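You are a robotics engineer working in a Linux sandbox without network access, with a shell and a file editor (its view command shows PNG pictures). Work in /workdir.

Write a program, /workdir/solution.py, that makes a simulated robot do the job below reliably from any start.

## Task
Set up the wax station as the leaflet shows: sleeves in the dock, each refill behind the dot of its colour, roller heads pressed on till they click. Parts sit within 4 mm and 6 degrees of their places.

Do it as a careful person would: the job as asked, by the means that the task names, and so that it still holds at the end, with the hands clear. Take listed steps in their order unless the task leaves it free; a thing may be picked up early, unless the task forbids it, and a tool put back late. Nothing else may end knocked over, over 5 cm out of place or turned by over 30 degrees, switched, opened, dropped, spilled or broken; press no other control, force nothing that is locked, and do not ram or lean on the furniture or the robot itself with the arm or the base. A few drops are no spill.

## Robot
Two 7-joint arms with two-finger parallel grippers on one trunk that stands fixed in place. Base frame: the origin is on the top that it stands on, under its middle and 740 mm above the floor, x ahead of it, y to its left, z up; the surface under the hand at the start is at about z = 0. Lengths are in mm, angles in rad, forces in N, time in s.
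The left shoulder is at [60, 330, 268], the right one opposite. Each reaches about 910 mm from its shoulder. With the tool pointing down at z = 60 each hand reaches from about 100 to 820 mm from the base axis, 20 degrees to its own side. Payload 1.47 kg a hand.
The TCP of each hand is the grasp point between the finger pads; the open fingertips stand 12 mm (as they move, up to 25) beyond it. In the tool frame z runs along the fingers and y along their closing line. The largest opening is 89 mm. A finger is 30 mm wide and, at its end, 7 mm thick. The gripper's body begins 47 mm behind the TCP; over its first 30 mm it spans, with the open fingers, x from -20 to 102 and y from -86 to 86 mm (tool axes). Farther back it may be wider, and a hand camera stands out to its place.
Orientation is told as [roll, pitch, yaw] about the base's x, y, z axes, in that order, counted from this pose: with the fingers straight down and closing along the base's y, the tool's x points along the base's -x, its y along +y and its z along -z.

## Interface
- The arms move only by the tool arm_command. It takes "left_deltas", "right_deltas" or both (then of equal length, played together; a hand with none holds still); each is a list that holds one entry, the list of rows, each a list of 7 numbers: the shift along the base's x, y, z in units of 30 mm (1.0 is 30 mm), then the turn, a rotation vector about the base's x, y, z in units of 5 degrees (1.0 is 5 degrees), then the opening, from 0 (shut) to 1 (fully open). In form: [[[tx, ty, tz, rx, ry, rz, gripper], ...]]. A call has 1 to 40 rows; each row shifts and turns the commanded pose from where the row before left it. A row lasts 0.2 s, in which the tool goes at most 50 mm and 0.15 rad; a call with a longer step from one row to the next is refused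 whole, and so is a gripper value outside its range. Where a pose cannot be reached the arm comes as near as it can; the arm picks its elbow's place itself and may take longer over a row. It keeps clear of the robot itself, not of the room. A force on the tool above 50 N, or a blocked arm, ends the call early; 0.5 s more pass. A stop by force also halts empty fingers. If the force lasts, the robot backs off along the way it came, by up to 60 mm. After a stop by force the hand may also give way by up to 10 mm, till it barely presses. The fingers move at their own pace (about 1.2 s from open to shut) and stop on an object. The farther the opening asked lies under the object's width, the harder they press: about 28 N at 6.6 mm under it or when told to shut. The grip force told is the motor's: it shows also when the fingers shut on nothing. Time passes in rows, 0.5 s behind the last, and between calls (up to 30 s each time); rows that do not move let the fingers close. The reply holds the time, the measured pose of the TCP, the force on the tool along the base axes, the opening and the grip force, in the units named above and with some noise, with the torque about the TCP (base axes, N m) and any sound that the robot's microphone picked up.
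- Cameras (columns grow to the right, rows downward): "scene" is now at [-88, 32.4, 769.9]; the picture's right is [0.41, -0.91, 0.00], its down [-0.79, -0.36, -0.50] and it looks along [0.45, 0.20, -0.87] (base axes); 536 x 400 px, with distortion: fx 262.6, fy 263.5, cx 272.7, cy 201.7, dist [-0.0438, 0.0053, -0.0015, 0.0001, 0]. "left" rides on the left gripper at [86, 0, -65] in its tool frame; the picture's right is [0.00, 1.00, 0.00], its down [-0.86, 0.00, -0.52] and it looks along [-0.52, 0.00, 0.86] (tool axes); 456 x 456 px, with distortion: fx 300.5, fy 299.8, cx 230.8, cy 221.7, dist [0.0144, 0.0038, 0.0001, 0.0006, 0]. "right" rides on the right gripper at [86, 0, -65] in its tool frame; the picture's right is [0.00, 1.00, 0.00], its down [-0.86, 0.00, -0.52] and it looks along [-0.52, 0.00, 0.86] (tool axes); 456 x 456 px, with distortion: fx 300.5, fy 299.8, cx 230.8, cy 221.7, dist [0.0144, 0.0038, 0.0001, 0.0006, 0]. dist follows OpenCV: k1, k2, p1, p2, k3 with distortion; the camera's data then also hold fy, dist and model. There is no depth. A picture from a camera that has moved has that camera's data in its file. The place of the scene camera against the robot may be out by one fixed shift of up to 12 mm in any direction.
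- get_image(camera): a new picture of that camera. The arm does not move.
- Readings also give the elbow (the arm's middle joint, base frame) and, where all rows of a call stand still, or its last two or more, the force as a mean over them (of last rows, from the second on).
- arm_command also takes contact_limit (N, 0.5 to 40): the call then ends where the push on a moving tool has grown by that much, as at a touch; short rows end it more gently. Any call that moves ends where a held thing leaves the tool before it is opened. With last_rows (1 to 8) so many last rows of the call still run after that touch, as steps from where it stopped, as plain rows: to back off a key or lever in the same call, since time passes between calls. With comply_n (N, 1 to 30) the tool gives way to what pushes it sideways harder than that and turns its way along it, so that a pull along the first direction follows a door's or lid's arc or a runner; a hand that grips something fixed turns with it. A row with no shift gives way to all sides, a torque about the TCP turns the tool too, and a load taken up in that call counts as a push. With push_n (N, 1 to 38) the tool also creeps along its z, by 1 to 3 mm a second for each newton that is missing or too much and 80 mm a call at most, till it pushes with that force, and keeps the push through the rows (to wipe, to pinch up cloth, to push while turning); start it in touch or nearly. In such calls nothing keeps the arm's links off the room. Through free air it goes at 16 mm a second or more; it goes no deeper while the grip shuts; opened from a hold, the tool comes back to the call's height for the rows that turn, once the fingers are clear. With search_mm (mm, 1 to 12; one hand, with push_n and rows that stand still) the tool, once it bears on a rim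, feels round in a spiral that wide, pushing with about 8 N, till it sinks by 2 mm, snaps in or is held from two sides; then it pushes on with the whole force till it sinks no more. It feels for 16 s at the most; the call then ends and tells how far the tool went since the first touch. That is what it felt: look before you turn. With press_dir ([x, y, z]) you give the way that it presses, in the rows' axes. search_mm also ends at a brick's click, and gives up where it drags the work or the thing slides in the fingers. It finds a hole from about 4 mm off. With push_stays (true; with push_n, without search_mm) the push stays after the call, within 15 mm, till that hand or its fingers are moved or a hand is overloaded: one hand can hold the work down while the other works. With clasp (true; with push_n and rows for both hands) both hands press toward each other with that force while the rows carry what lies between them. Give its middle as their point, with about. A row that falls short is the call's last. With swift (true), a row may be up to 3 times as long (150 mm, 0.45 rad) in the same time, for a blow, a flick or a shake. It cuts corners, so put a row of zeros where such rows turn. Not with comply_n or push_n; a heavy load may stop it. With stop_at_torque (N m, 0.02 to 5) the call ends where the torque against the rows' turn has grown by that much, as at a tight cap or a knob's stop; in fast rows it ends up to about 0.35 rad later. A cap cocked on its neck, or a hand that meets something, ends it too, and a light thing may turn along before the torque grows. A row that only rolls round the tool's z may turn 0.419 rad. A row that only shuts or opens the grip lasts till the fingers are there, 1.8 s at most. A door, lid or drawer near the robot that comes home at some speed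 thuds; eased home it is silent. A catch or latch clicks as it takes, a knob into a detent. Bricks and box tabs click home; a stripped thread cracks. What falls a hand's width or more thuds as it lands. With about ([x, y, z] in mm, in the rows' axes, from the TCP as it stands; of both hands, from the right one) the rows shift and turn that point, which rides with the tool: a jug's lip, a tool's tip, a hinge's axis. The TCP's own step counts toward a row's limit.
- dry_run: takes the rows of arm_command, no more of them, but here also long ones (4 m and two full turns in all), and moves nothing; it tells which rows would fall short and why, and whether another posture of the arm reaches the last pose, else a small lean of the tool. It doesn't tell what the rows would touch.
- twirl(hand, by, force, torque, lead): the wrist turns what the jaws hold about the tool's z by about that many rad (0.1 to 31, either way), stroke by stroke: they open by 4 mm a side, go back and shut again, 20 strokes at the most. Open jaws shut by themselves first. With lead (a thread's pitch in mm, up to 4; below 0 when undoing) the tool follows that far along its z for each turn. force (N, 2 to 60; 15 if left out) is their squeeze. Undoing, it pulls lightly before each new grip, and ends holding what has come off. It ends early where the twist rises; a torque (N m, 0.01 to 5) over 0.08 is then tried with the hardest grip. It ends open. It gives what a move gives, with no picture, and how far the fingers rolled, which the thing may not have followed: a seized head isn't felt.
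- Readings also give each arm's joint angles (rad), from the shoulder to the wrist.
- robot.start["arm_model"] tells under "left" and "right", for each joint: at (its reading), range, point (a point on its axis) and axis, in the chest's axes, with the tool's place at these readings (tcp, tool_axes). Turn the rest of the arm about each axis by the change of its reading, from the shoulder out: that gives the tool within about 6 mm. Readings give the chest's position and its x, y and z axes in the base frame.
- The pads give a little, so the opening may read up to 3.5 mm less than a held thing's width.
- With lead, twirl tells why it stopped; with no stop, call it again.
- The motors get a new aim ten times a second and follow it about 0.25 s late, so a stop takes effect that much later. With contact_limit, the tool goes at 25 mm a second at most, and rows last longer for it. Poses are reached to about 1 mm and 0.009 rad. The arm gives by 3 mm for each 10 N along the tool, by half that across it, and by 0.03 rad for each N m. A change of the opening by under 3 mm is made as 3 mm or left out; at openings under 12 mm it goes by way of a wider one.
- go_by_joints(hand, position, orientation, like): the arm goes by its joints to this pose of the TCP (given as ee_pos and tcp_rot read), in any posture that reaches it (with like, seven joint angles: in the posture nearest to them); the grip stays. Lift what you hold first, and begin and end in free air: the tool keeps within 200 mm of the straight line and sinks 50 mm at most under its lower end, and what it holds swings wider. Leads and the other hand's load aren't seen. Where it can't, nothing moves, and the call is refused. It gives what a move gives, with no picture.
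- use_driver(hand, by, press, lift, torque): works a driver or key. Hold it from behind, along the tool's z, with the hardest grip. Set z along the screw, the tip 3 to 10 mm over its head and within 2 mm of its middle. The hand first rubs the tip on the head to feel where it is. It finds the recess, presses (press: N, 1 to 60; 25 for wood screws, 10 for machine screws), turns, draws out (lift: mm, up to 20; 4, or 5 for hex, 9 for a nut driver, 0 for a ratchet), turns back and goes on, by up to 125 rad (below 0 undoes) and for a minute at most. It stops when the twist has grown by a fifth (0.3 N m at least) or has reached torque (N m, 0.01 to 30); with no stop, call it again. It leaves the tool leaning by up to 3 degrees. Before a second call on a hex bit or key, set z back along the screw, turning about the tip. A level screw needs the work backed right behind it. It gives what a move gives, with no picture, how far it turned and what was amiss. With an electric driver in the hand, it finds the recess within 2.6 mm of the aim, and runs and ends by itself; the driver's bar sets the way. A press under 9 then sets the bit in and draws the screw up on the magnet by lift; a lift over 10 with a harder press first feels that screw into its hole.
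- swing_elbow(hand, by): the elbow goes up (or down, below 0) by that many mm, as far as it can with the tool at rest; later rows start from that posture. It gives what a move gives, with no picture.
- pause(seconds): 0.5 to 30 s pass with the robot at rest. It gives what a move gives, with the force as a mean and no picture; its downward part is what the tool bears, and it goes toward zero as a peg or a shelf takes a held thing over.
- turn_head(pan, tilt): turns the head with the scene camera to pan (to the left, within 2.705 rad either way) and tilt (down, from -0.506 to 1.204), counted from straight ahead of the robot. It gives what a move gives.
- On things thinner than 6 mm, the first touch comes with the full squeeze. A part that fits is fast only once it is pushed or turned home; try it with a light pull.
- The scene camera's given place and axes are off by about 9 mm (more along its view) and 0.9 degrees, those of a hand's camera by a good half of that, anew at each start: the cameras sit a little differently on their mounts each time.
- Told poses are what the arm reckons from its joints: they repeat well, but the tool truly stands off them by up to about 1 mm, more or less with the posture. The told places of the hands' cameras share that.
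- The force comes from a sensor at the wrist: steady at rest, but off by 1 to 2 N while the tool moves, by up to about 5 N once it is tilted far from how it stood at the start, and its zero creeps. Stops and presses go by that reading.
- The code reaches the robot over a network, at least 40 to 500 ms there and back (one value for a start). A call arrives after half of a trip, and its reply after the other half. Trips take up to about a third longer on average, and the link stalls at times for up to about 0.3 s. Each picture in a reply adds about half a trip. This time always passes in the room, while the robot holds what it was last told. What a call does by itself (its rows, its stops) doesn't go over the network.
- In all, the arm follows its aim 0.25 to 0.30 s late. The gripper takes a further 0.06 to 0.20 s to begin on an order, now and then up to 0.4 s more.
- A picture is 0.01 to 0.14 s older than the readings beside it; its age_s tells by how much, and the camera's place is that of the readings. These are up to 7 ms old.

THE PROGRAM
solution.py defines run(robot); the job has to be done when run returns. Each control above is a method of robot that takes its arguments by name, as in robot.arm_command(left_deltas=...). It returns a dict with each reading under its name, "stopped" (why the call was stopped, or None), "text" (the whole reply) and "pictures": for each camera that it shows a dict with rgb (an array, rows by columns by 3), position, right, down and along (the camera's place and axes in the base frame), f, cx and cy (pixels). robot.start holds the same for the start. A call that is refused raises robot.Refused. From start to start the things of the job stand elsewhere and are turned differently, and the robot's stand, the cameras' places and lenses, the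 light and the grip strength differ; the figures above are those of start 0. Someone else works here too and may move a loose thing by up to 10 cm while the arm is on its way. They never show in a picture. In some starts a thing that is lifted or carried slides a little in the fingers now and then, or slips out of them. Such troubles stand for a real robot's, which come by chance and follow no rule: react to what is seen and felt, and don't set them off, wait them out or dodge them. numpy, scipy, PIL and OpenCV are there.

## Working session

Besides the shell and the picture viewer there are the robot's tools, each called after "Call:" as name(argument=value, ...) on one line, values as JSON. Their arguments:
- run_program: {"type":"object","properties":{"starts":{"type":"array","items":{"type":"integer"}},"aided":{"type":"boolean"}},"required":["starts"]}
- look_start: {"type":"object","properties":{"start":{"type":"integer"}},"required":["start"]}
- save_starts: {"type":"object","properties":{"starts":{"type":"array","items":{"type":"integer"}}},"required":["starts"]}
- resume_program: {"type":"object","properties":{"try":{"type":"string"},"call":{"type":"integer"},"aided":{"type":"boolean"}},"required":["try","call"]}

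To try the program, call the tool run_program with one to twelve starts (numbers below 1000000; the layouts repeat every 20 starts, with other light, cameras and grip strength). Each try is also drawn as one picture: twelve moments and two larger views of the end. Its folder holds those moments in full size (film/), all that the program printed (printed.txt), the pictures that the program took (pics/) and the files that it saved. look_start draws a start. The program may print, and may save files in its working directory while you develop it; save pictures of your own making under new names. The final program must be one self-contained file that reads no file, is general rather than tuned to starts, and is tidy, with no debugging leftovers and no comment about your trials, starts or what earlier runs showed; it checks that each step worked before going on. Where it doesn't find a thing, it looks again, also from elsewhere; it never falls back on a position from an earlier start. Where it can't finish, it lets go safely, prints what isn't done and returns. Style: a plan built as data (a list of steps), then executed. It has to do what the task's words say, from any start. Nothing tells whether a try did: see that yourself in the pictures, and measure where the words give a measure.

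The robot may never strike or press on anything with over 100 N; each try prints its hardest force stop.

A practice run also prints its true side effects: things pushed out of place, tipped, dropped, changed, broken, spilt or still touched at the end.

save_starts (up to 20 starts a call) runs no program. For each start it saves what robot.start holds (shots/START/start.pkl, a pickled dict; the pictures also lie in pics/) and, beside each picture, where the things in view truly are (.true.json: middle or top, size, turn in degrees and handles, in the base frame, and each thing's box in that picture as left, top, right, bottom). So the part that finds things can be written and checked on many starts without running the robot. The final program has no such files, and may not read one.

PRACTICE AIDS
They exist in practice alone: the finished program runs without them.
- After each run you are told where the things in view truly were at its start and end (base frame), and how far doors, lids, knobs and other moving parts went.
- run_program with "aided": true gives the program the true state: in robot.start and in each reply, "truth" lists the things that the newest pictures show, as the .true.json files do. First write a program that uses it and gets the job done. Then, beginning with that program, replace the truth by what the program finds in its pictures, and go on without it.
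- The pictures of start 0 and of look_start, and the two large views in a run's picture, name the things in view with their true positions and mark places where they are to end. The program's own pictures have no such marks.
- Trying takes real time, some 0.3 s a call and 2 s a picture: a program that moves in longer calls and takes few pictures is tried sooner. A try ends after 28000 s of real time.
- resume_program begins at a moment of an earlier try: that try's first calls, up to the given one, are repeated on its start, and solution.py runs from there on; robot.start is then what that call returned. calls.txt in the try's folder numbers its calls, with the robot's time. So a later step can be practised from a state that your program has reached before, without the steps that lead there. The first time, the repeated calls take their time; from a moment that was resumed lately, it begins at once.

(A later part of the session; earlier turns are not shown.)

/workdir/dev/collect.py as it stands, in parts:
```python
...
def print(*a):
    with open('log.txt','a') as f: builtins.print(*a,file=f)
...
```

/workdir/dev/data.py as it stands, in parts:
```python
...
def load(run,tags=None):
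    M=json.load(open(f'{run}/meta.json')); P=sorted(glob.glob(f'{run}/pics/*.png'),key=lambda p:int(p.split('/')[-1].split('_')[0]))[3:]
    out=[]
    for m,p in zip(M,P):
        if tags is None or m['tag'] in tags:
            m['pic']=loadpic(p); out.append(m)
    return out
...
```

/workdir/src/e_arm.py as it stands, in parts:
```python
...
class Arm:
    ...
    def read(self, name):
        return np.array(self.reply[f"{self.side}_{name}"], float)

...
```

```bash
cd /workdir && cat src/g_grasp.py src/h_work.py
```

```text
# ---------------------------------------------------------------- choosing grasps

WRIST_RANGE = 135 * DEG
# Places between the robot and the dock at which a part may be set down, if they are free.
SPARE_SPOTS = sorted(itertools.product((130, 170, 210), range(-150, 151, 50)), key=lambda s: abs(s[1]))


@dataclass
class Grasp:
    hold: np.ndarray        # the part's pose in the tool's frame
    width: float            # of the part between the fingers
    cost: float
    opening: float = 0.0    # of the fingers on their way in and out

    def tool(self, pose):
        return pose @ inverse(self.hold)


def top_grasps(part):
    """The grasps with which a part can be put into its seat."""
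    length, width, height = part.shape.size
    for quarter, (rank, depth), aside in itertools.product(
            range(4), enumerate(HANDLING[part.kind].depths), (0, 6, -6, 12, -12)):
        across = length if quarter % 2 else width
        tool = tool_pose(UP * (height - depth + fingertip(across)), quarter * 90 * DEG)
        yield Grasp(inverse(tool @ frame((aside, 0, 0))), across, rank + 6 * (quarter % 2) + abs(aside))


def slanted_grasps(part, slants):
    """Grasps round the middle, the hand at these angles to the part's upright axis."""
    length, width, height = part.shape.size
    middle = UP * height * (0.35 if part.kind == "head" else 0.62)
    for quarter, (rank, slant), past in itertools.product(range(4), enumerate(slants), (12, 8, 4, 0, -4)):
        across = length if quarter % 2 else width
        tool = tool_pose(middle, quarter * 90 * DEG, -slant * DEG)
        yield Grasp(inverse(backed_off(tool, fingertip(across) - past)), across, rank - past / 2)


class Planner:
    """Chooses grasps, and places to set parts down, for which the hand has room."""
    RAISING_SLANTS = (55, 45, 30)
    OTHER_SLANTS = (90, -90, 125, 180)

    def __init__(self, arm, scene):
        self.arm, self.scene = arm, scene

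    def room(self, part, pose, grasp):
        """The fingers' best clearance on their way in, and the opening that gives it."""
        tool = grasp.tool(pose)
        floor = Thing(part.kind, pose=pose).corners[:, 2].min()
        if (tool[2, 2] > -0.4 or abs(tool[2, 1]) > 0.4 or abs(self.arm.wrist_turn(tool)) > WRIST_RANGE
                or apply(tool, hand_points(grasp.width))[:, 2].min() < floor + 2):
            return -np.inf, 0
        best = -np.inf, 0
        for play in (8, 6, 4, 2.5):
            opening = round(grasp.width + 2 * play)
            if play > best[0]:
                points = np.vstack([apply(backed_off(tool, way), hand_points(opening)) for way in (0, 45)])
                free = min(t.distance(points, above=floor + 4) for t in self.scene.others(part))
                best = max(best, (min(play, free), opening))
        return best

    def usable(self, part, pose, grasps):
        """Those of the grasps that have room with the part at this pose, the best first."""
        found = []
        for grasp in sorted(grasps, key=lambda grasp: grasp.cost):
            while found and found[0].cost <= grasp.cost:
                yield found.pop(0)
            room, opening = self.room(part, pose, grasp)
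            if room > 1:
                cost = grasp.cost + 20 * (1 / room - 1 / 8) + abs(self.arm.wrist_turn(grasp.tool(pose)) + 0.5)
                found.append(Grasp(grasp.hold, grasp.width, cost, opening))
                found.sort(key=lambda grasp: grasp.cost)
        yield from found

    def for_seat(self, part, seat):
        """The best grasp, the half turn (or none) in the seat, and the opening to let go with."""
        for grasp in self.usable(part, part.pose, top_grasps(part)):
            ends = [(end.cost, turn, end.opening) for turn in (0, np.pi)
                    for end in self.usable(part, seat @ frame(yaw=turn), [grasp])]
            if ends:
                return grasp, frame(yaw=min(ends)[1]), min(ends)[2]
        return None

    def spare_places(self, part, turn):
        """Poses of the part, so turned, on free table."""
        for (x, y), yaw in itertools.product(SPARE_SPOTS, np.arange(0, 360, 30) * DEG):
            pose = frame((x, y, 0), yaw) @ resting(part.shape, turn, 0)
            body = apply(pose, part.shape.solids[0].samples())
            if all(t.distance(body) > 30 for t in self.scene.others(part)):
                yield pose

    def reached(self, part, pose, grasps):
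        best = itertools.islice(self.usable(part, pose, grasps), 5)
        return (grasp for grasp in best if self.arm.reaches(grasp.tool(pose)))

    def places_for(self, part, grasp, pitch):
        """Spare places for a part that is so held, with the hand at this pitch."""
        turn = tool_pose((0, 0, 0), 0, pitch) @ grasp.hold
        return (pose for pose in self.spare_places(part, shifted(turn, -turn[:3, 3]))
                if self.room(part, pose, grasp)[0] >= 8)

    def to_stand_up(self, part):
        """A grasp and a place that stand a fallen part up, or else lay it where that can be done."""
        raising = list(slanted_grasps(part, self.RAISING_SLANTS))
        for grasp in self.reached(part, part.pose, raising):
            pitch = tool_angles(inverse(grasp.hold))[1]
            if part.kind == "head":    # the camera needs the room, and a head tips back by itself
                pitch = max(pitch, -25 * DEG)
            for pose in self.places_for(part, grasp, pitch):
                if self.arm.reaches(grasp.tool(pose)):
                    return grasp, pose
        for grasp in self.reached(part, part.pose, [*slanted_grasps(part, self.OTHER_SLANTS), *raising]):
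            axis = grasp.hold[:3, 2]
            for pose in self.places_for(part, grasp, wrap(np.arctan2(axis[2], axis[0]), np.pi)):
                if any(self.reached(part, pose, raising)) and self.arm.reaches(grasp.tool(pose)):
                    return grasp, pose
        raise Setback(f"the hand has no room to take the {part.kind}")


# ---------------------------------------------------------------- the work

TRIES = 8
RIM_OFFSETS = ((0, 0), (0, 0), (2, 0), (-2, 0), (0, 2), (0, -2), (4, 0), (-4, 0))
HARDEST_PRESS = 41


@dataclass
class Step:
    """Put a part of this kind into, or onto, what stands in this bay."""
    kind: str
    bay: int
    after: "Step" = None    # the step that brings the thing that takes the part
    part: Thing = None      # the part, once it is seen to sit there

    def __str__(self):
        return f"{self.kind} in bay {self.bay + 1}"


class Worker:
    def __init__(self, robot):
        self.arm, self.idle_arm = Arm(robot, "left"), Arm(robot, "right")
        self.scene = Scene(self.arm)
        self.planner = Planner(self.arm, self.scene)
        self.troubles = (Setback, robot.Refused)
        self.surveyed = False

    def do(self, step):
        """Does one step; tells what stood in the way if it can't be done."""
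        if step.after and not step.after.part:
            return f"there is no {step.after}"
        for _ in range(TRIES):
            try:
                if not self.surveyed:
                    self.clear_hands()
                    self.scene.survey()
                    self.surveyed = True
                return self.attempt(step)
            except self.troubles as trouble:
                reason, self.surveyed = str(trouble), False
                note("SETBACK", step, reason)  # DEV
        return reason

    def attempt(self, step):
        note("STEP", step)  # DEV
        scene = self.scene
        if not scene.parts:
            raise Setback("the dock was not found")
        parts = [p for p in scene.parts if p.kind == step.kind and not p.seated
                 and (p.kind != "refill" or p.tint == scene.dots[step.bay])]
        lost = [part for part in parts if part.pose is None]
        if lost and self.confirm(lost[0], step, clicked=False):
            return
        part = self.easiest([part for part in parts if part.pose is not None], step)
        half_turn, opening = self.fetch(part, step)
        clicked = self.insert(step, half_turn)
        self.release(opening)
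        if not self.confirm(part, step, clicked):
            raise Setback(f"the {part.kind} does not sit in its place")

    def seat(self, step):
        """The pose of the step's part once it is home."""
        lift = UP * HANDLING[step.kind].seat
        if step.after:
            return step.after.part.pose @ frame(lift)
        return self.scene.dock.pose @ frame(lift + [BAY_X[step.bay], BAY_Y, 0])

    def easiest(self, parts, step):
        """The part to take: one that is in the seat's way, or else the one with the best grasp."""
        def cost(part):
            if norm((part.middle - self.seat(step)[:3, 3])[:2]) < 60:
                return -np.inf
            way = self.planner.for_seat(part, self.seat(step))
            return way[0].cost if way else np.inf

        if not parts:
            raise Setback(f"the {step.kind} was not found")
        return min(parts, key=cost)

    def fetch(self, part, step):
        """Takes a part by its top, standing it up first if it has fallen."""
        for _ in range(4):
            views = self.scene.inspect(part)
            way = self.planner.for_seat(part, self.seat(step))
            if way:
                self.take(part, way[0], views)
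                return way[1:]
            grasp, place = self.planner.to_stand_up(part)
            note("  STANDUP", part.kind, part.pose, tool_angles(grasp.tool(part.pose)) / DEG, place, tool_angles(grasp.tool(place)) / DEG)  # DEV
            self.take(part, grasp, views)
            self.set_down(place)
        raise Setback(f"the {part.kind} does not stay upright")

    def take(self, part, grasp, views):
        """Looks once more from just before the part, grips it, checks the hold and lifts it."""
        arm, scene = self.arm, self.scene
        arm.opening = grasp.opening
        last_look = scene.look(backed_off(grasp.tool(part.pose), 48))
        note("  hover", part.kind, *scene.measure(part, [last_look], (2, 2, 2, 0, 0, 2)))  # DEV
        if scene.measure(part, [last_look], (2, 2, 2, 0, 0, 2))[1] < STILL_THERE:
            raise Setback(f"the {part.kind} is no longer where it was")
        tilt = 0 if part.upright else 3
        part.pose = scene.measure(part, views + [last_look], (3, 3, 3, tilt, tilt, 3))[0]
        tool = grasp.tool(part.pose)
        note("  grasp", part.kind, part.pose, grasp.width, grasp.opening, grasp.cost, grasp.hold[:3, 3])  # DEV
        arm.move_exactly(backed_off(tool, 38))
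        if arm.feel(tool, 6) > 3:
            raise Setback(f"the fingers met something at the {part.kind}")
        arm.grip(0)
        arm.hold = shifted(grasp.hold, (inverse(arm.tool) @ tool)[:3, 3] * [1, 0, 1])
        seen, score = fit([scene.picture()], part.shape, arm.tool @ arm.hold, (4, 0.5, 0.5, 0, 0, 0.5),
                          axes=arm.tool[:3, :3])
        off = (inverse(arm.tool) @ seen - arm.hold)[0, 3]
        note("  gripped", part.kind, arm.gap, off, score)  # DEV
        if abs(arm.gap - grasp.width) > 3.5 or abs(off) > 4 or score < 0.25:
            arm.grip(grasp.opening)
            raise Setback(f"the fingers did not get the {part.kind} right")
        arm.held, arm.width = part, arm.gap
        arm.move(raised_to(arm.tool, max(CRUISE, arm.at[2] + 30)), pace=15)

    def insert(self, step, half_turn):
        """Measures the seat and lowers the held part in, trying beside it if it meets the rim.
        A head is pressed on; tells whether that clicked."""
        arm, scene, entry = self.arm, self.scene, HANDLING[step.kind].entry
        base = step.after.part if step.after else scene.dock

        def over_seat(height, aside=(0, 0)):
            tool = self.seat(step) @ half_turn @ inverse(arm.hold) @ frame((*aside, 0))
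            return shifted(tool, UP * height)

        def way_left():
            return arm.at[2] - over_seat(0)[2, 3]

        for offset in RIM_OFFSETS:
            view = scene.look(raised_to(over_seat(0, (-55, 0)), scene.safe_height()))
            pose, score = scene.measure(base, [view], (4, 4, 0, 0, 0, 2), reach=5)
            note("  base", base.kind, pose, score, (pose - base.pose)[:2, 3])  # DEV
            if score < FOUND:
                scene.survey()
                continue
            base.pose = pose
            scene.travel(over_seat(entry + 22))
            scene.measure_slide()
            arm.move_exactly(over_seat(entry + 9, offset))
            arm.feel(over_seat(-8, offset), 10, pace=2 if step.kind == "head" else 5)
            note("  INSERT", step, offset, "left", way_left(), arm.read("wrist_force"))  # DEV
            if step.kind == "head" and way_left() < entry - 0.5:
                if self.press():
                    return True
                scene.measure_slide()
            if way_left() < 0.7 * entry:
                return False
            arm.move(over_seat(entry + 22, offset), pace=10)
        raise Setback(f"the {step.kind} does not go in")

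    def press(self):
        """Pushes straight down, harder and harder, and eases off; tells whether it clicked."""
        arm, line = self.arm, self.arm.at
        for _ in range(25):
            if arm.clicked or arm.push > HARDEST_PRESS or arm.at[2] < line[2] - 11:
                break
            if not arm.play([arm.row(at_height(line - arm.at, -2))]):
                break
        clicked = arm.clicked
        note("  PRESS", clicked, arm.at - line, arm.read("wrist_force"))  # DEV
        for _ in range(8):
            if arm.push > 5:
                arm.play([arm.row(at_height(line - arm.at, min(0.4 * arm.push, 7)))])
        return clicked

    def release(self, opening):
        """Opens the fingers and draws them out along their length."""
        self.arm.held = None
        self.arm.grip(opening)
        self.arm.move(backed_off(self.arm.tool, 50), pace=15)

    def confirm(self, part, step, clicked):
        """Looks whether the part sits in its seat. A head that has not clicked is pressed again,
        with the fingertips on its roller."""
        arm, scene, seat = self.arm, self.scene, self.seat(step)
        along_dock = heading(scene.dock.pose[:, 0]) + np.pi
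        part.pose = scene.find_at(part, seat, along_dock)
        if part.pose is not None and part.kind == "head" and not clicked:
            note("  FINGERTIPS")  # DEV
            arm.grip(0)
            touch = tool_pose(part.top + UP * fingertip(0), along_dock)
            scene.travel(backed_off(touch, 20))
            arm.move_exactly(backed_off(touch, 10))
            arm.feel(backed_off(touch, -8), 6, pace=2)
            self.press()
            part.pose = scene.find_at(part, seat, along_dock)
        if part.pose is None or abs(part.pose[2, 3] - seat[2, 3]) > 2.2:
            return False
        part.pose, part.seated, step.part = raised_to(part.pose, seat[2, 3]), True, part
        return True

    def set_down(self, place):
        """Lowers the held part till it touches the table, and lets go."""
        arm = self.arm
        tool = place @ inverse(arm.hold)
        self.scene.travel(shifted(tool, UP * 25))
        arm.feel(shifted(tool, -UP * 5), 4, pace=2)
        self.release(arm.width + 16)

    def clear_hands(self):
        """Sets down what is still held, and takes both hands away from the things."""
        arm = self.arm
        if arm.held:
            grasp = Grasp(arm.hold, round(arm.width), 0)
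            places = self.planner.places_for(arm.held, grasp, tool_angles(arm.tool)[1])
            self.set_down(next((pose for pose in places if arm.reaches(grasp.tool(pose))),
                               raised_to(arm.held.pose, 0)))
        elif arm.at[2] < CRUISE - 5:
            self.release(max(arm.opening, arm.gap + 4))
        self.idle_arm.travel(tool_pose((260, -600, 340), 0), height=340)
        arm.move(raised_to(arm.tool, 330))

    def withdraw(self):
        try:
            self.clear_hands()
            self.scene.travel(tool_pose((260, 330, 330), 90 * DEG))
        except self.troubles as trouble:
            print(f"Not done: taking the hands away, because {trouble}.")


def make_plan():
    """The leaflet's order: all sleeves, then all refills, then all heads."""
    sleeves = [Step("sleeve", bay) for bay in range(len(BAY_X))]
    refills = [Step("refill", step.bay, after=step) for step in sleeves]
    heads = [Step("head", step.bay, after=step) for step in refills]
    return sleeves + refills + heads


def run(robot):
    robot = Spy(robot)  # DEV
    worker = Worker(robot)
    robot.worker = worker  # DEV
    for step in make_plan():
        reason = worker.do(step)
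        if reason:
            print(f"Not done: {step}, because {reason}.")
    worker.withdraw()
```

```bash
cd /workdir && cat dev/spy.py dev/build.py dev/sum.py; ls runs | tail -20
```

```text
import json, time as _time
class Spy:
    me = None
    def __init__(s, r):
        s.r = r; s.start = r.start; s.Refused = r.Refused; s.meta = []; s.truth = []; s.n = 0; Spy.me = s; s.worker = None
    def __getattr__(s, k):
        f = getattr(s.r, k)
        def g(**a):
            s.n += 1
            return f(**a)
        return g
    def get_image(s, camera):
        s.n += 1
        r = s.r.get_image(camera=camera); T = r.get('truth') or []; s.truth = T['things'] if isinstance(T, dict) else T
        import sys
        f = sys._getframe(1); names = []
        while f and len(names) < 5: names.append(f.f_code.co_name); f = f.f_back
        tag = [n for n in names if n not in ('picture', 'look', '<listcomp>', '<lambda>')][0]
        a = s.worker.arm
        s.meta.append(dict(tag=tag, n=s.n, cam=camera, truth=s.truth, pos=a.at, rot=a.read('tcp_rot'), gap=a.gap, t=a.reply['time'], mount=s.worker.scene.mount.copy(), held=a.held and a.held.kind, hold=a.hold))
        json.dump(s.meta, open('meta.json', 'w'), default=lambda a: np.asarray(a).tolist())
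        return r
def _fmt(a, kind=None):
    if isinstance(a, np.ndarray) and a.shape == (4, 4):
        t = "<%.1f %.1f %.1f y%.1f t%.0f>" % (*a[:3, 3], heading(a[:, 0]) / DEG, np.arccos(np.clip(a[2, 2], -1, 1)) / DEG)
        key = dict(sleeve='heater sleeve', refill='wax refill', head='roller head', dock='dock').get(kind)
        T = [u for u in (Spy.me.truth if Spy.me else []) if key and u['name'].endswith(key)]
        if T:
            c = apply(a, UP * SHAPES[kind].size[2] / 2); u = min(T, key=lambda u: norm(c - u['centre']))
            t += "(err %.1f %.1f %.1f y%.1f)" % (*(c - u['centre']), wrap(heading(a[:, 0]) / DEG - u['yaw'], 180))
        return t
    if isinstance(a, np.ndarray): return '[' + ' '.join('%.2f' % v for v in a.ravel()) + ']'
    if isinstance(a, float): return '%.2f' % a
    return str(a)
def note(*a):
    kind = next((x for x in a if isinstance(x, str) and x in SHAPES), None)
    line = ' '.join(_fmt(x, kind) for x in a)
    if not Spy.me: return print(line)
    with open('log.txt', 'a') as f: print('#%d' % Spy.me.n, line, file=f)
def inhand(arm):
    return _fmt(arm.held.pose, arm.held.kind)
def trace(arm, rows, options):
    ex = [l[:110] for l in arm.reply['text'].split('\n') if l and not l.startswith(('left', 'right', 'chest', 'head pan', 'time', 'stops so far')) and "row's line" not in l]
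    if ex: note('    !', ex, arm.at, arm.gap)
    with open('trace.txt', 'a') as f: print('#%d' % Spy.me.n, arm.reply['time'], arm.side, len(rows), options, *[_fmt(x) for x in (arm.at, arm.read('tcp_rot') / DEG, arm.read('wrist_force'), arm.gap, arm.read('elbow'), arm.read('joint angles'))], file=f)
import sys,glob,re
s=''.join(open(f).read() for f in sorted(glob.glob('src/[a-z]_*.py')))
if sys.argv[1]=='final': s=''.join(l for l in s.splitlines(True) if not l.rstrip().endswith('# DEV'))
else:
    s+=open('dev/spy.py').read()
    for f in sys.argv[2:]: s+='\n'+open(f).read()
compile(s,'solution.py','exec'); open('solution.py','w').write(s); print(len(s.splitlines()),'lines')
import sys,glob,re,numpy as np
np.set_printoptions(suppress=True,precision=2,linewidth=200)
S={}
def add(k,v): S.setdefault(k,[]).append(v)
F=r'(-?[\d.]+)'
for f in sorted(sum((glob.glob(f'runs/{a}_*/log.txt') for a in sys.argv[1:]),[])):
    ev=[]
    for l in open(f):
        w=l.split(); e=re.search(r'err (\S+) (\S+) (\S+) y(\S+)\)',l); e=[float(x) for x in e.groups()] if e else []
        if w[1] in('near','hover','found'): add(w[1]+' '+w[2],[float(w[-1])])
        if w[1]=='large': add('large '+w[2],[max(eval(l[l.rindex('['):]))])
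        if w[1]=='calib': add('calib',[float(w[2]),float(w[3])])
        if w[1]=='gripped': add('gripped '+w[2],[float(x) for x in w[3:]])
        if w[1]=='grasp' and e: add('grasp '+w[2],e)
        if w[1]=='base': add('base '+w[2],[float(w[-3])]+e[:2])
        if w[1]=='slide': add('slide '+w[6],[float(w[4][:-1]),float(w[5])]+e[2:3])
        if w[1]=='INSERT': add('left '+w[2],[float(w[w.index('left')+1])])
        if w[1]=='PRESS': add('press',[float(w[-1][:-1]),float(w[5][:-1])])
        if w[1]=='CHECK': add('check '+w[2],[float(w[-3][:-1]),float(w[-2]),float(w[-1])])
        if w[1] in('SETBACK','STANDUP','FINGERTIPS') or w[1]=='!' and "['heard: snap']" not in l or 'PRESS False' in l or w[1]=='INSERT' and float(w[w.index('left')+1])>7: ev.append(' '.join(w)[:150])
    print(f.split('/')[1],*ev[:14],sep='\n    ' if ev else '')
for k,v in sorted(S.items()):
    n=min(map(len,v)); v=np.array([x[:n] for x in v]); print(k,len(v),' | '.join(' '.join('%.2f'%x for x in c) for c in np.percentile(v,[0,5,50,100],axis=0).T))
006_start0
007_start1
007_start10
007_start11
007_start12
007_start14
007_start16
007_start17
007_start18
007_start2
007_start3
007_start4
007_start7
008_start2
009_start2
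010_start2
011_start2
012_start2
013_start14
013_start3
```

```bash
cd /workdir && cat runs/013_start14/log.txt | cut -c1-200 | head -150; ls runs/013_start14 | head -20
```

```text
#12 large dock <349.7 172.6 0.0 y-83.2 t0>(err 2.7 0.6 -0.0 y-0.2) [0.5, 0.31, 0.34, 0.21, 0.35, 0.23]
#28 calib 17 0.13 <347.9 172.6 0.0 y-83.3 t0> <0.1 0.4 4.3 y-0.0 t0>
#28 calib 16 0.15 <347.9 172.5 0.0 y-83.3 t0> <-0.1 0.1 4.4 y-0.0 t0>
#28 calib 18 0.16 <347.9 172.6 0.0 y-83.3 t0> <-0.0 0.1 4.4 y-0.0 t0>
#28 dots [0.23 1.12 -0.54 0.19 0.50 -0.38] [0.04 0.05]
#28 large rack <320.7 -89.8 0.0 y-90.0 t0> [0.61, 0.51, 0.42, 0.36, 0.25, 0.16]
#28 large board <320.3 470.6 0.0 y-89.9 t0> [0.83, 0.83, 0.56, 0.56, 0.5, 0.49]
#28 large leaflet <561.9 278.2 -0.0 y-99.6 t0> [0.74, 0.74, 0.25, 0.25, 0.22, 0.24, 0.74, 0.74, 0.6, 0.64, 0.2, 0.21, 0.23, 0.23, 0.58, 0.58]
#28 STEP sleeve in bay 1
#33   CHECK sleeve <347.1 251.3 17.7 y-83.6 t0>(err 27.1 -130.7 11.7 y6.4) [0.32 0.36 -0.27] 0.26 1.00
#37   CHECK sleeve <346.7 253.1 19.6 y-84.0 t0>(err 26.7 -128.9 13.6 y6.0) [-0.05 2.16 1.64] 0.22 1.00
#37 SETBACK sleeve in bay 1 the sleeve was not found
#49 large dock <348.4 172.7 0.0 y-83.3 t0>(err 1.4 0.7 -0.0 y-0.3) [0.58, 0.4, 0.37, 0.25, 0.38, 0.21]
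#49 large rack <321.2 -90.0 0.0 y-89.8 t0> [0.57, 0.49, 0.39, 0.26, 0.35, 0.33]
#49 large board <320.6 470.7 0.0 y-90.0 t0> [0.86, 0.86, 0.56, 0.56, 0.5, 0.5]
#49 large leaflet <562.2 278.4 0.0 y80.4 t0> [0.75, 0.75, 0.27, 0.26, 0.25, 0.25, 0.75, 0.75, 0.6, 0.61, 0.18, 0.16, 0.25, 0.25, 0.58, 0.58]
#49 found sleeve <314.6 492.6 5.8 y4.2 t0>(err 0.6 0.6 -0.2 y0.2) 0.77
#49 found sleeve <320.7 558.4 6.0 y-89.6 t0>(err 0.7 0.4 -0.0 y0.4) 0.76
#49 found sleeve <320.9 382.3 5.9 y90.0 t0>(err 0.9 0.3 -0.1 y-0.0) 0.70
#49 found head <281.0 -9.8 2.8 y90.0 t0>(err 1.0 0.2 -3.2 y-0.0) 0.70
#49 found refill <361.3 -90.0 8.0 y-90.5 t0>(err 1.3 0.0 0.0 y-0.5) 0.70
#49 found head <281.8 -89.3 6.9 y89.7 t0>(err 1.8 0.7 0.9 y-0.3) 0.68
#49 found head <281.0 -171.4 0.1 y-89.7 t0>(err 1.0 -1.4 -5.9 y0.3) 0.67
#49 found refill <362.4 -161.5 5.5 y-90.9 t0>(err 2.4 0.5 -2.5 y-0.9) 0.56
#49 found refill <362.2 -17.6 6.6 y89.9 t0>(err 2.2 0.4 -1.4 y-0.1) 0.57
#49 STEP sleeve in bay 1
#51   near sleeve <320.8 382.7 6.0 y90.2 t0>(err 0.8 0.7 -0.0 y0.2) 0.69
#53   hover sleeve <320.7 382.1 5.7 y90.2 t0>(err 0.7 0.1 -0.3 y0.2) 0.64
#53   grasp sleeve <320.8 382.5 5.4 y90.2 t0>(err 0.8 0.5 -0.6 y0.2) 38 54 1.06 [-0.00 0.00 89.58]
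#57   gripped sleeve 38.10 0.79 0.56
#60   base dock <346.9 172.0 0.0 y-84.4 t0>(err -0.1 -0.0 0.0 y-1.4) 0.60 [-1.45 -0.74]
#62   slide [0.54 -0.67 -1.82] 0.57 sleeve <347.5 249.9 65.9 y95.4 t0>(err 0.4 0.0 -0.1 y0.4)
#64   INSERT sleeve in bay 1 (0, 0) left -0.03 [-0.70 1.00 0.70]
#71   CHECK sleeve <347.5 250.2 16.8 y-84.5 t0>(err 0.5 0.2 -1.2 y-0.5) [0.20 -0.16 -1.16] 0.64 1.00
#71 STEP sleeve in bay 2
#73   near sleeve <320.3 558.9 5.3 y-90.1 t0>(err 0.3 0.9 -0.7 y-0.1) 0.71
#75   hover sleeve <320.1 558.8 5.4 y-89.9 t0>(err 0.1 0.8 -0.6 y0.1) 0.66
#75   grasp sleeve <320.1 558.9 5.5 y-89.9 t0>(err 0.1 0.9 -0.5 y0.1) 38 54 1.56 [-0.00 0.00 89.58]
#79   gripped sleeve 38.10 0.15 0.56
#82   base dock <348.6 171.7 0.0 y-83.5 t0>(err 1.6 -0.3 0.0 y-0.5) 0.65 [1.63 -0.33]
#84   slide [0.23 0.09 -7.61] 0.61 sleeve <356.8 172.3 60.3 y96.3 t0>(err 0.7 -0.7 -1.7 y0.3)
#86   INSERT sleeve in bay 2 (0, 0) left -1.26 [-0.10 0.30 0.40]
#93   CHECK sleeve <356.7 173.3 17.2 y-83.5 t0>(err 0.7 0.3 -0.8 y0.5) [0.21 0.77 -0.78] 0.63 1.00
#93 STEP sleeve in bay 3
#95   near sleeve <314.2 492.7 5.5 y4.2 t0>(err 0.2 0.7 -0.5 y0.2) 0.69
#97   hover sleeve <315.0 492.5 5.7 y4.5 t0>(err 1.0 0.5 -0.3 y0.5) 0.72
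#97   grasp sleeve <314.5 492.5 5.2 y4.3 t0>(err 0.5 0.5 -0.8 y0.3) 38 54 0.21 [0.00 -0.00 89.58]
#101   gripped sleeve 38.10 0.22 0.56
#104   base dock <348.2 172.1 0.0 y-83.4 t0>(err 1.2 0.1 0.0 y-0.4) 0.70 [-0.40 0.49]
#106   slide [0.23 0.06 -6.57] 0.54 sleeve <364.7 96.1 60.8 y-83.3 t0>(err 0.8 0.1 -0.2 y-0.3)
#109   INSERT sleeve in bay 3 (0, 0) left -0.12 [-0.30 0.80 0.70]
#116   CHECK sleeve <365.7 95.6 17.3 y-83.2 t0>(err 0.7 -0.4 -0.7 y-0.2) [0.61 0.05 -0.69] 0.62 1.00
#116 STEP refill in bay 1
#118   near refill <360.9 -89.9 7.1 y-89.7 t0>(err 0.9 0.1 -0.9 y0.3) 0.67
#120   hover refill <360.6 -90.0 7.7 y-89.8 t0>(err 0.6 -0.0 -0.3 y0.2) 0.88
#120   grasp refill <360.6 -89.9 7.4 y-90.0 t0>(err 0.6 0.1 -0.6 y0.0) 23 39 0.09 [0.00 -0.00 115.44]
#124   gripped refill 22.80 0.52 0.44
#125     ! ['stopped in row 6 (left hand): the held thing left the tool; the commanded pose is now the measured one'] [361.40 -89.90 192.80] 0.00
#125 SETBACK refill in bay 1 it slipped out of the fingers
#139 large dock <348.2 172.9 0.0 y-83.4 t0>(err 1.2 0.9 -0.0 y-0.4) [0.55, 0.36, 0.32, 0.29, 0.34, 0.26]
#139 large rack <321.0 -89.4 0.0 y-90.0 t0> [0.64, 0.52, 0.42, 0.36, 0.34, 0.29]
#139 large board <320.6 471.2 0.0 y90.1 t0> [0.9, 0.9, 0.57, 0.57, 0.55, 0.55]
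#139 large leaflet <562.2 278.5 0.0 y80.4 t0> [0.23, 0.22, 0.76, 0.76, 0.24, 0.23, 0.76, 0.76, 0.61, 0.61, 0.22, 0.23, 0.23, 0.23, 0.59, 0.59]
#139 found head <281.3 -90.0 5.2 y89.6 t0>(err 1.3 0.0 -0.8 y-0.4) 0.72
#139 found head <281.0 -9.6 2.7 y90.0 t0>(err 1.0 0.4 -3.3 y0.0) 0.71
#139 found head <281.2 -170.7 1.3 y90.1 t0>(err 1.2 -0.7 -4.7 y0.1) 0.67
#139 found refill <361.6 -90.1 8.8 y91.9 t0>(err 1.6 -0.1 0.8 y0.9) 0.64
#139 found refill <361.8 -161.1 6.3 y89.9 t0>(err 1.8 0.9 -1.7 y-0.1) 0.61
#139 found refill <361.1 -17.8 10.4 y90.7 t0>(err 1.1 0.2 2.4 y0.7) 0.62
#139 STEP refill in bay 1
#141   near refill <361.5 -90.3 6.8 y91.4 t0>(err 1.5 -0.3 -1.2 y0.4) 0.72
#143   hover refill <361.2 -90.1 7.7 y91.6 t0>(err 1.2 -0.1 -0.3 y0.6) 0.86
#143   grasp refill <361.3 -90.3 7.6 y91.3 t0>(err 1.3 -0.3 -0.4 y0.3) 23 39 0.11 [-0.00 0.00 115.44]
#147   gripped refill 23.10 0.55 0.48
#148     ! ['stopped in row 6 (left hand): the held thing left the tool; the commanded pose is now the measured one'] [361.00 -90.10 195.50] 0.00
#148 SETBACK refill in bay 1 it slipped out of the fingers
#162 large dock <348.0 172.8 0.0 y-83.3 t0>(err 1.0 0.8 0.0 y-0.3) [0.55, 0.35, 0.31, 0.28, 0.25, 0.26]
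#162 large rack <320.9 -89.7 0.0 y-90.0 t0> [0.62, 0.53, 0.41, 0.24, 0.35, 0.29]
#162 large board <320.3 471.1 0.0 y90.1 t0> [0.9, 0.9, 0.57, 0.56, 0.55, 0.55]
#162 large leaflet <561.9 278.5 0.0 y80.4 t0> [0.23, 0.23, 0.62, 0.62, 0.75, 0.75, 0.25, 0.24, 0.66, 0.66, 0.23, 0.25, 0.23, 0.23, 0.59, 0.59]
#162 found head <280.8 -9.7 2.9 y89.5 t0>(err 0.8 0.3 -3.1 y-0.5) 0.75
#162 found head <281.0 -90.1 4.2 y-89.3 t0>(err 1.0 -0.1 -1.8 y0.7) 0.74
#162 found head <281.0 -170.2 3.1 y-89.8 t0>(err 1.0 -0.2 -2.9 y0.2) 0.68
#162 found refill <361.6 -161.6 6.3 y-89.9 t0>(err 1.6 0.4 -1.7 y0.1) 0.60
#162 found refill <361.1 -18.4 9.5 y91.3 t0>(err 1.1 -0.4 1.5 y1.3) 0.60
#162 found refill <359.2 -68.1 10.7 y-85.9 t0>(err 0.2 10.9 -3.3 y4.1) 0.55
#162 STEP refill in bay 1
#164   near refill <359.3 -66.8 11.6 y-93.4 t0>(err 0.3 12.2 -2.4 y-3.4) 0.63
#166   hover refill <358.7 -70.8 11.7 y-90.2 t0>(err -0.3 8.2 -2.3 y-0.2) 0.63
#166   grasp refill <358.5 -66.9 10.2 y-90.3 t0>(err -0.5 12.1 -3.8 y-0.3) 23 39 0.01 [0.00 -0.00 115.44]
#170   gripped refill 23.10 5.08 0.41
#171 SETBACK refill in bay 1 the fingers did not get the refill right
#185 large dock <348.0 172.8 0.0 y-83.3 t0>(err 1.0 0.8 -0.0 y-0.3) [0.56, 0.36, 0.31, 0.28, 0.26, 0.26]
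#185 large rack <320.8 -89.5 0.0 y-89.9 t0> [0.59, 0.49, 0.33, 0.23, 0.35, 0.29]
#185 large board <320.3 470.9 0.0 y-89.9 t0> [0.9, 0.9, 0.55, 0.55, 0.55, 0.55]
#185 large leaflet <561.9 278.4 0.0 y80.4 t0> [0.24, 0.24, 0.65, 0.66, 0.75, 0.75, 0.24, 0.24, 0.62, 0.62, 0.24, 0.24, 0.23, 0.23, 0.6, 0.6]
#185 found head <280.6 -9.5 3.2 y90.0 t0>(err 0.6 0.5 -2.8 y-0.0) 0.75
#185 found head <280.6 -171.0 -0.4 y-89.8 t0>(err 0.6 -1.0 -6.4 y0.2) 0.69
#185 found head <280.8 -89.6 4.1 y90.2 t0>(err 0.8 0.4 -1.9 y0.2) 0.69
#185 found refill <361.7 -161.0 5.8 y90.0 t0>(err 1.7 1.0 -2.2 y0.0) 0.60
#185 found refill <361.0 -17.6 9.5 y-88.6 t0>(err 1.0 0.4 1.5 y1.4) 0.58
#185 found refill <359.9 -67.2 9.2 y94.2 t0>(err 0.9 11.8 -3.8 y4.2) 0.54
#185 STEP refill in bay 1
#187   near refill <359.7 -66.7 10.4 y86.6 t0>(err 0.7 12.3 -2.6 y-3.4) 0.64
#189   hover refill <359.3 -68.9 10.2 y90.4 t0>(err 0.3 10.1 -2.8 y0.4) 0.61
#189   grasp refill <359.2 -66.7 11.3 y90.3 t0>(err 0.2 12.3 -1.7 y0.3) 23 39 0.00 [-0.00 0.00 115.44]
#193   gripped refill 23.10 7.61 0.41
#194 SETBACK refill in bay 1 the fingers did not get the refill right
#208 large dock <347.9 173.0 -0.0 y-83.3 t0>(err 0.9 1.0 -0.0 y-0.3) [0.54, 0.35, 0.26, 0.26, 0.33, 0.29]
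#208 large rack <320.5 -89.6 0.0 y-90.0 t0> [0.57, 0.48, 0.39, 0.23, 0.35, 0.29]
#208 large board <320.2 470.9 0.0 y90.0 t0> [0.89, 0.89, 0.54, 0.54, 0.56, 0.56]
#208 large leaflet <561.7 278.5 0.0 y-99.6 t0> [0.23, 0.22, 0.77, 0.77, 0.77, 0.77, 0.24, 0.24, 0.61, 0.62, 0.22, 0.2, 0.24, 0.24, 0.58, 0.58]
#208 found head <280.8 -88.8 5.7 y90.3 t0>(err 0.8 1.2 -0.3 y0.3) 0.74
#208 found head <280.7 -9.5 3.2 y90.1 t0>(err 0.7 0.5 -2.8 y0.1) 0.72
#208 found head <281.1 -170.9 7.2 y89.8 t0>(err 1.1 -0.9 1.2 y-0.2) 0.68
#208 found refill <361.4 -17.2 7.1 y91.5 t0>(err 1.4 0.8 -0.9 y1.5) 0.58
#208 found refill <361.7 -161.2 5.0 y90.2 t0>(err 1.7 0.8 -3.0 y0.2) 0.59
#208 found refill <361.6 -67.2 8.0 y91.4 t0>(err 2.6 11.8 -5.0 y1.4) 0.55
#208 STEP refill in bay 1
#210   near refill <360.6 -67.1 8.4 y86.9 t0>(err 1.6 11.9 -4.6 y-3.1) 0.59
#212   hover refill <360.0 -70.5 11.1 y90.8 t0>(err 1.0 8.5 -1.9 y0.8) 0.65
#212   grasp refill <359.9 -67.1 8.1 y90.0 t0>(err 0.9 11.9 -4.9 y0.0) 23 39 0.01 [-0.00 0.00 115.44]
#216   gripped refill 22.80 5.10 0.37
#217 SETBACK refill in bay 1 the fingers did not get the refill right
#231 large dock <347.9 173.0 0.0 y-83.3 t0>(err 0.9 1.0 -0.0 y-0.3) [0.55, 0.37, 0.26, 0.26, 0.32, 0.29]
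#231 large rack <320.7 -89.5 0.0 y-89.9 t0> [0.59, 0.5, 0.4, 0.24, 0.34, 0.29]
#231 large board <320.3 470.9 0.0 y-90.0 t0> [0.92, 0.92, 0.58, 0.58, 0.54, 0.55]
#231 large leaflet <561.8 278.5 -0.0 y-99.6 t0> [0.24, 0.24, 0.63, 0.68, 0.77, 0.77, 0.23, 0.23, 0.62, 0.61, 0.22, 0.23, 0.24, 0.24, 0.64, 0.63]
#231 found head <280.6 -89.8 3.6 y90.7 t0>(err 0.6 0.2 -2.4 y0.7) 0.79
#231 found head <280.5 -9.4 2.2 y90.0 t0>(err 0.5 0.6 -3.8 y-0.0) 0.71
#231 found head <280.8 -171.0 3.6 y90.4 t0>(err 0.8 -1.0 -2.4 y0.4) 0.69
#231 found refill <361.3 -17.7 8.5 y91.7 t0>(err 1.3 0.3 0.5 y1.7) 0.58
#231 found refill <361.9 -160.9 5.8 y89.3 t0>(err 1.9 1.1 -2.2 y-0.7) 0.57
#231 found refill <361.1 -66.0 6.8 y94.2 t0>(err 2.1 13.0 -6.2 y4.2) 0.55
#231 STEP refill in bay 1
#233   near refill <359.8 -67.2 9.2 y89.6 t0>(err 0.8 11.8 -3.8 y-0.4) 0.72
#235   hover refill <359.7 -70.3 11.1 y90.6 t0>(err 0.7 8.7 -1.9 y0.6) 0.67
#235   grasp refill <359.7 -67.4 8.7 y89.9 t0>(err 0.7 11.6 -4.3 y-0.1) 23 39 0.06 [-0.00 0.00 115.44]
#239   gripped refill 22.80 4.99 0.34
#240 SETBACK refill in bay 1 the fingers did not get the refill right
#254 large dock <348.1 172.8 0.0 y-83.3 t0>(err 1.1 0.8 -0.0 y-0.3) [0.55, 0.36, 0.33, 0.28, 0.26, 0.25]
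#254 large rack <320.7 -89.7 0.0 y-89.9 t0> [0.62, 0.52, 0.41, 0.24, 0.35, 0.29]
#254 large board <320.4 470.6 0.0 y-90.0 t0> [0.91, 0.91, 0.57, 0.57, 0.55, 0.55]
#254 large leaflet <561.9 278.0 0.0 y-99.6 t0> [0.22, 0.23, 0.76, 0.75, 0.75, 0.75, 0.23, 0.23, 0.61, 0.61, 0.18, 0.17, 0.23, 0.23, 0.57, 0.58]
#254 found head <280.8 -9.5 3.5 y90.1 t0>(err 0.8 0.5 -2.5 y0.1) 0.74
#254 found head <281.1 -170.0 3.8 y90.4 t0>(err 1.1 0.0 -2.2 y0.4) 0.75
#254 found head <280.7 -90.1 4.0 y90.5 t0>(err 0.7 -0.1 -2.0 y0.5) 0.73
#254 found refill <361.2 -17.9 8.9 y91.8 t0>(err 1.2 0.1 0.9 y1.8) 0.62
#254 found refill <361.6 -160.9 6.9 y-90.4 t0>(err 1.6 1.1 -1.1 y-0.4) 0.59
#254 found refill <361.2 -68.0 9.5 y91.8 t0>(err 2.2 11.0 -3.5 y1.8) 0.55
calls.txt
film
film.png
log.txt
meta.json
pics
printed.txt
solution.py
trace.txt
```

```bash
cd /workdir && cat dev/lib.py dev/data.py dev/t3.py dev/t7.py dev/mont.py
```

```text
import sys,pickle,glob,time; sys.path.insert(0,'dev')
from data import *
for f in sorted(glob.glob('src/[a-z]_*.py')): exec(compile(open(f).read(),f,'exec'))
C=pickle.load(open('dev/cal.pkl','rb'))
def mount_of(run):
    q=C[run]; m=frame(q[3:6]); m[:3,:3]=Rotation.from_rotvec(q[6:9]).as_matrix(); return m
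def toolof(m): return frame(m['pos'],*m['rot'][::-1])@np.diag([-1.,1,-1,1])
def mkview(run,m):
    v=View(m['pic'],mount_of(run),[(s,toolof(m)) for s in finger_solids(round(m['gap']))]); v.tool=toolof(m); return v
class TT:
    def __init__(s,t):
        n=t['name']; s.t=t; s.name=n
        s.kind='rack' if 'refill board' in n else 'board' if 'board' in n else 'dock' if 'dock' in n else 'sleeve' if 'sleeve' in n else 'refill' if 'refill' in n else 'head' if 'head' in n else 'leaflet'
        s.shape=SHAPES.get(s.kind); s.pose=frame(np.array(t['centre'])-[0,0,t['size'][2]/2],t['yaw']*DEG)
def truths(m): return [t for t in map(TT,m['truth']) if t.kind]
def draw(view,shape,pose,others=(),size=400,pad=25,text=''):
    e=edge_pieces(shape,pose,view.eye); e=view.project(e[view.sees(e.mean(1),others)])
    if not len(e): return np.zeros((size,size,3),np.uint8)
    c=(e.reshape(-1,2).min(0)+e.reshape(-1,2).max(0))/2; h=np.ptp(e.reshape(-1,2),axis=0).max()/2+pad; s=size/2/h
    A=np.array([[-s,0,size/2+s*c[0]],[0,-s,size/2+s*c[1]]])
    im=cv2.warpAffine(np.ascontiguousarray(view.picture['rgb'][...,::-1]),A,(size,size),flags=cv2.INTER_CUBIC)
    im=np.clip(im*(250/np.percentile(im,99.5)),0,255).astype(np.uint8)
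    for a,b in e@A[:,:2].T+A[:,2]:
        a,b=a*.75+b*.25,a*.25+b*.75
        cv2.line(im,tuple((a*16).astype(int)),tuple((b*16).astype(int)),(0,0,255),1,cv2.LINE_AA,4)
    cv2.putText(im,text,(3,14),0,.45,(0,255,255),1)
    return im
def sheet(I,cols,f='pics/a.png'):
    I=list(I)
    while len(I)%cols: I.append(I[0]*0)
    cv2.imwrite(f,np.vstack([np.hstack(I[i:i+cols]) for i in range(0,len(I),cols)]))
import json,glob,cv2,numpy as np
np.set_printoptions(suppress=True,precision=2,linewidth=200)
def loadpic(p):
    d=json.load(open(p[:-4]+'.json')); d={k:(np.array(v) if isinstance(v,list) else v) for k,v in d.items()}
    d['rgb']=cv2.imread(p)[...,::-1].copy(); d['file']=p; return d
def load(run,tags=None):
    M=json.load(open(f'{run}/meta.json')); P=sorted(glob.glob(f'{run}/pics/*.png'),key=lambda p:int(p.split('/')[-1].split('_')[0]))[3:]
    out=[]
    for m,p in zip(M,P):
        if tags is None or m['tag'] in tags:
            m['pic']=loadpic(p); out.append(m)
    return out
RUNS=['runs/006_start0']+sorted(glob.glob('runs/007_*'),key=lambda s:int(s.split('start')[1]))
exec(open('dev/lib.py').read())
rng=np.random.default_rng(0); R={}; I=[]; t0=time.time()
for run in RUNS:
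    for m in load(run,['held','held2','above']):
        T=truths(m); v=mkview(run,m)
        c=[t for t in T if norm(t.pose[:2,3]-m['pos'][:2])<8]
        if not c: continue
        t=max(c,key=lambda t:t.pose[2,3]); 
        g=t.pose@frame([rng.uniform(-2,2),0,rng.uniform(0,6)])
        p,s=fit([v],t.shape,g,(5,.5,8,.5,5,.5),[],reach=8,axes=v.tool[:3,:3])
        mid=UP*t.shape.size[2]/2
        e=v.tool[:3,:3].T@(apply(p,mid)-apply(t.pose,mid)); w=v.tool[:3,:3].T@Rotation.from_matrix(p[:3,:3]@t.pose[:3,:3].T).as_rotvec()/DEG
        R.setdefault((t.kind,m['tag']),[]).append([*e,w[1],s,t.t['tilt']])
        if run==RUNS[2] and len(R[t.kind,m['tag']])%3==1: I+=[draw(v,t.shape,p,[],pad=50,text=m['tag'])]
        # targets
        for o in T:
            if o is not t and m['tag']!='held' and (o.kind=='dock' or o.pose[2,3]>15 and norm(o.pose[:2,3]-m['pos'][:2]+[0,70*(m['tag']=='held2')])<10):
                p,s=fit([v],o.shape,o.pose@frame([*rng.uniform(-2,2,2),0]),(5,5,.01,.01,.01,3),[u for u in T if u is not o],reach=4)
                R.setdefault(('tg '+o.kind+' for '+t.kind,m['tag']),[]).append([*(p-o.pose)[:3,3],heading((inverse(o.pose)@p)[:,0])/DEG,s,0])
                if run==RUNS[2] and m['tag']=='held2' and len(R[t.kind,m['tag']])%3==1 and (o.kind,t.kind) in (('dock','sleeve'),('sleeve','refill'),('refill','head')): I+=[draw(v,o.shape,p,[u for u in T if u is not o],pad=30,text=m['tag'])]
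for k,v in sorted(R.items()): v=np.array(v); print(k,len(v),'mean',v.mean(0),'sd',v.std(0)[:5],'max',abs(v).max(0)[:4],'minscore %.2f'%v[:,4].min())
sheet(I[:12],4); print(time.time()-t0)
exec(open('dev/lib.py').read()); exec(open('dev/spy.py').read())
class A: held=None
for run in RUNS[int(sys.argv[1])::2]:
    t0=time.time()
    S=Scene(A()); mk=lambda m:View(m['pic'],S.mount,[(s,toolof(m)) for s in finger_solids(89)])
    V=[mk(m) for m in load(run,['survey'])]; Cv=[mk(m) for m in load(run,['calib'])]
    MOUNT_LOOKS=MOUNT_LOOKS[:5]; S.look=lambda t:Cv.pop()
    L=[]; note=lambda *a:L.append('%s%s %.2f'%(a[1][0],'' if a[2][2,2]>.9 else '_',a[3])) if a[0]=='found' else 0
    S.find_dock(V); FOUND=.3; S.parts+=[Thing(p.kind,p.tint) for p in S.parts[:3]]
    for t in S.furniture: t.pose=S.find_large(t,V,S.others())
    print(run[-7:],S.find_parts(S.parts,V,(4,)),'%.0fs'%(time.time()-t0),*L); FOUND=.45
import sys,cv2,numpy as np
# mont.py out cols scale files...
out,cols,sc=sys.argv[1],int(sys.argv[2]),float(sys.argv[3])
ims=[]
for f in sys.argv[4:]:
    im=cv2.imread(f).astype(np.float32)
    if 'left' in f or 'right' in f:
        im=im[::-1,::-1]; im=im*(245/np.percentile(im,99.5))
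    im=cv2.resize(np.clip(im,0,255).astype(np.uint8),None,fx=sc,fy=sc,interpolation=cv2.INTER_CUBIC if sc>1 else cv2.INTER_AREA)
    cv2.putText(im,f.split('/')[-1],(5,18),0,.6,(0,255,255),2)
    ims.append(im)
h=max(i.shape[0] for i in ims);w=max(i.shape[1] for i in ims)
ims=[cv2.copyMakeBorder(i,0,h-i.shape[0],0,w-i.shape[1],0) for i in ims]
while len(ims)%cols: ims.append(ims[0]*0)
cv2.imwrite(out,np.vstack([np.hstack(ims[i:i+cols]) for i in range(0,len(ims),cols)]))
```

```bash
cd /workdir && cat > dev/t10.py <<'E'
exec(open('dev/lib.py').read())
run='runs/013_start14'
M=load(run)
for m in M:
    if 140<m['n']<200:
        t=[u for u in m['truth'] if 'honey' in u['name'] and 'refill' in u['name']]
        print(m['n'],m['tag'],m['pic']['file'][-16:],t[0] if t else None)
E
python3 dev/t10.py | cut -c1-330
```

```text
141 inspect ics/168_left.png {'name': 'honey wax refill', 'centre': [360.0, -90.0, 66.0], 'size': [49.0, 23.0, 116.0], 'yaw': -89.0, 'tilt': 0, 'foot_top_z': [8.0, 124.0]}
143 take ics/170_left.png {'name': 'honey wax refill', 'centre': [360.0, -90.0, 66.0], 'size': [49.0, 23.0, 116.0], 'yaw': -89.0, 'tilt': 0, 'foot_top_z': [8.0, 124.0]}
147 take ics/174_left.png {'name': 'honey wax refill', 'centre': [361.0, -90.0, 66.0], 'size': [49.0, 23.0, 116.0], 'yaw': -89.0, 'tilt': 1, 'foot_top_z': [8.0, 124.0]}
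154 survey ics/182_left.png {'name': 'honey wax refill', 'centre': [359.0, -79.0, 72.0], 'size': [49.0, 23.0, 116.0], 'yaw': -90.0, 'tilt': 13, 'foot_top_z': [9.0, 134.0]}
156 survey ics/184_left.png {'name': 'honey wax refill', 'centre': [359.0, -79.0, 72.0], 'size': [49.0, 23.0, 116.0], 'yaw': -90.0, 'tilt': 13, 'foot_top_z': [9.0, 134.0]}
158 survey ics/186_left.png {'name': 'honey wax refill', 'centre': [359.0, -79.0, 72.0], 'size': [49.0, 23.0, 116.0], 'yaw': -90.0, 'tilt': 13, 'foot_top_z': [9.0, 134.0]}
160 survey ics/188_left.png {'name': 'honey wax refill', 'centre': [359.0, -79.0, 72.0], 'size': [49.0, 23.0, 116.0], 'yaw': -90.0, 'tilt': 13, 'foot_top_z': [9.0, 134.0]}
162 survey ics/191_left.png {'name': 'honey wax refill', 'centre': [359.0, -79.0, 72.0], 'size': [49.0, 23.0, 116.0], 'yaw': -90.0, 'tilt': 13, 'foot_top_z': [9.0, 134.0]}
164 inspect ics/194_left.png {'name': 'honey wax refill', 'centre': [359.0, -79.0, 72.0], 'size': [49.0, 23.0, 116.0], 'yaw': -90.0, 'tilt': 13, 'foot_top_z': [9.0, 134.0]}
166 take ics/196_left.png {'name': 'honey wax refill', 'centre': [359.0, -79.0, 72.0], 'size': [49.0, 23.0, 116.0], 'yaw': -90.0, 'tilt': 13, 'foot_top_z': [9.0, 134.0]}
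170 take ics/200_left.png {'name': 'honey wax refill', 'centre': [359.0, -79.0, 71.0], 'size': [49.0, 23.0, 116.0], 'yaw': -90.0, 'tilt': 13, 'foot_top_z': [9.0, 134.0]}
177 survey ics/208_left.png {'name': 'honey wax refill', 'centre': [359.0, -79.0, 71.0], 'size': [49.0, 23.0, 116.0], 'yaw': -90.0, 'tilt': 13, 'foot_top_z': [9.0, 134.0]}
179 survey ics/210_left.png {'name': 'honey wax refill', 'centre': [359.0, -79.0, 71.0], 'size': [49.0, 23.0, 116.0], 'yaw': -90.0, 'tilt': 13, 'foot_top_z': [9.0, 134.0]}
181 survey ics/212_left.png {'name': 'honey wax refill', 'centre': [359.0, -79.0, 71.0], 'size': [49.0, 23.0, 116.0], 'yaw': -90.0, 'tilt': 13, 'foot_top_z': [9.0, 134.0]}
183 survey ics/214_left.png {'name': 'honey wax refill', 'centre': [359.0, -79.0, 71.0], 'size': [49.0, 23.0, 116.0], 'yaw': -90.0, 'tilt': 13, 'foot_top_z': [9.0, 134.0]}
185 survey ics/216_left.png {'name': 'honey wax refill', 'centre': [359.0, -79.0, 71.0], 'size': [49.0, 23.0, 116.0], 'yaw': -90.0, 'tilt': 13, 'foot_top_z': [9.0, 134.0]}
187 inspect ics/219_left.png {'name': 'honey wax refill', 'centre': [359.0, -79.0, 71.0], 'size': [49.0, 23.0, 116.0], 'yaw': -90.0, 'tilt': 13, 'foot_top_z': [9.0, 134.0]}
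189 take ics/221_left.png {'name': 'honey wax refill', 'centre': [359.0, -79.0, 71.0], 'size': [49.0, 23.0, 116.0], 'yaw': -90.0, 'tilt': 13, 'foot_top_z': [9.0, 134.0]}
193 take ics/225_left.png {'name': 'honey wax refill', 'centre': [359.0, -79.0, 71.0], 'size': [49.0, 23.0, 116.0], 'yaw': -90.0, 'tilt': 13, 'foot_top_z': [9.0, 134.0]}
```

```bash
cd /workdir && P=runs/013_start14/pics; python3 dev/mont.py pics/a.png 3 1 $P/168_left.png $P/170_left.png $P/174_left.png $P/194_left.png $P/196_left.png $P/200_left.png
```

```text
(no output)
```

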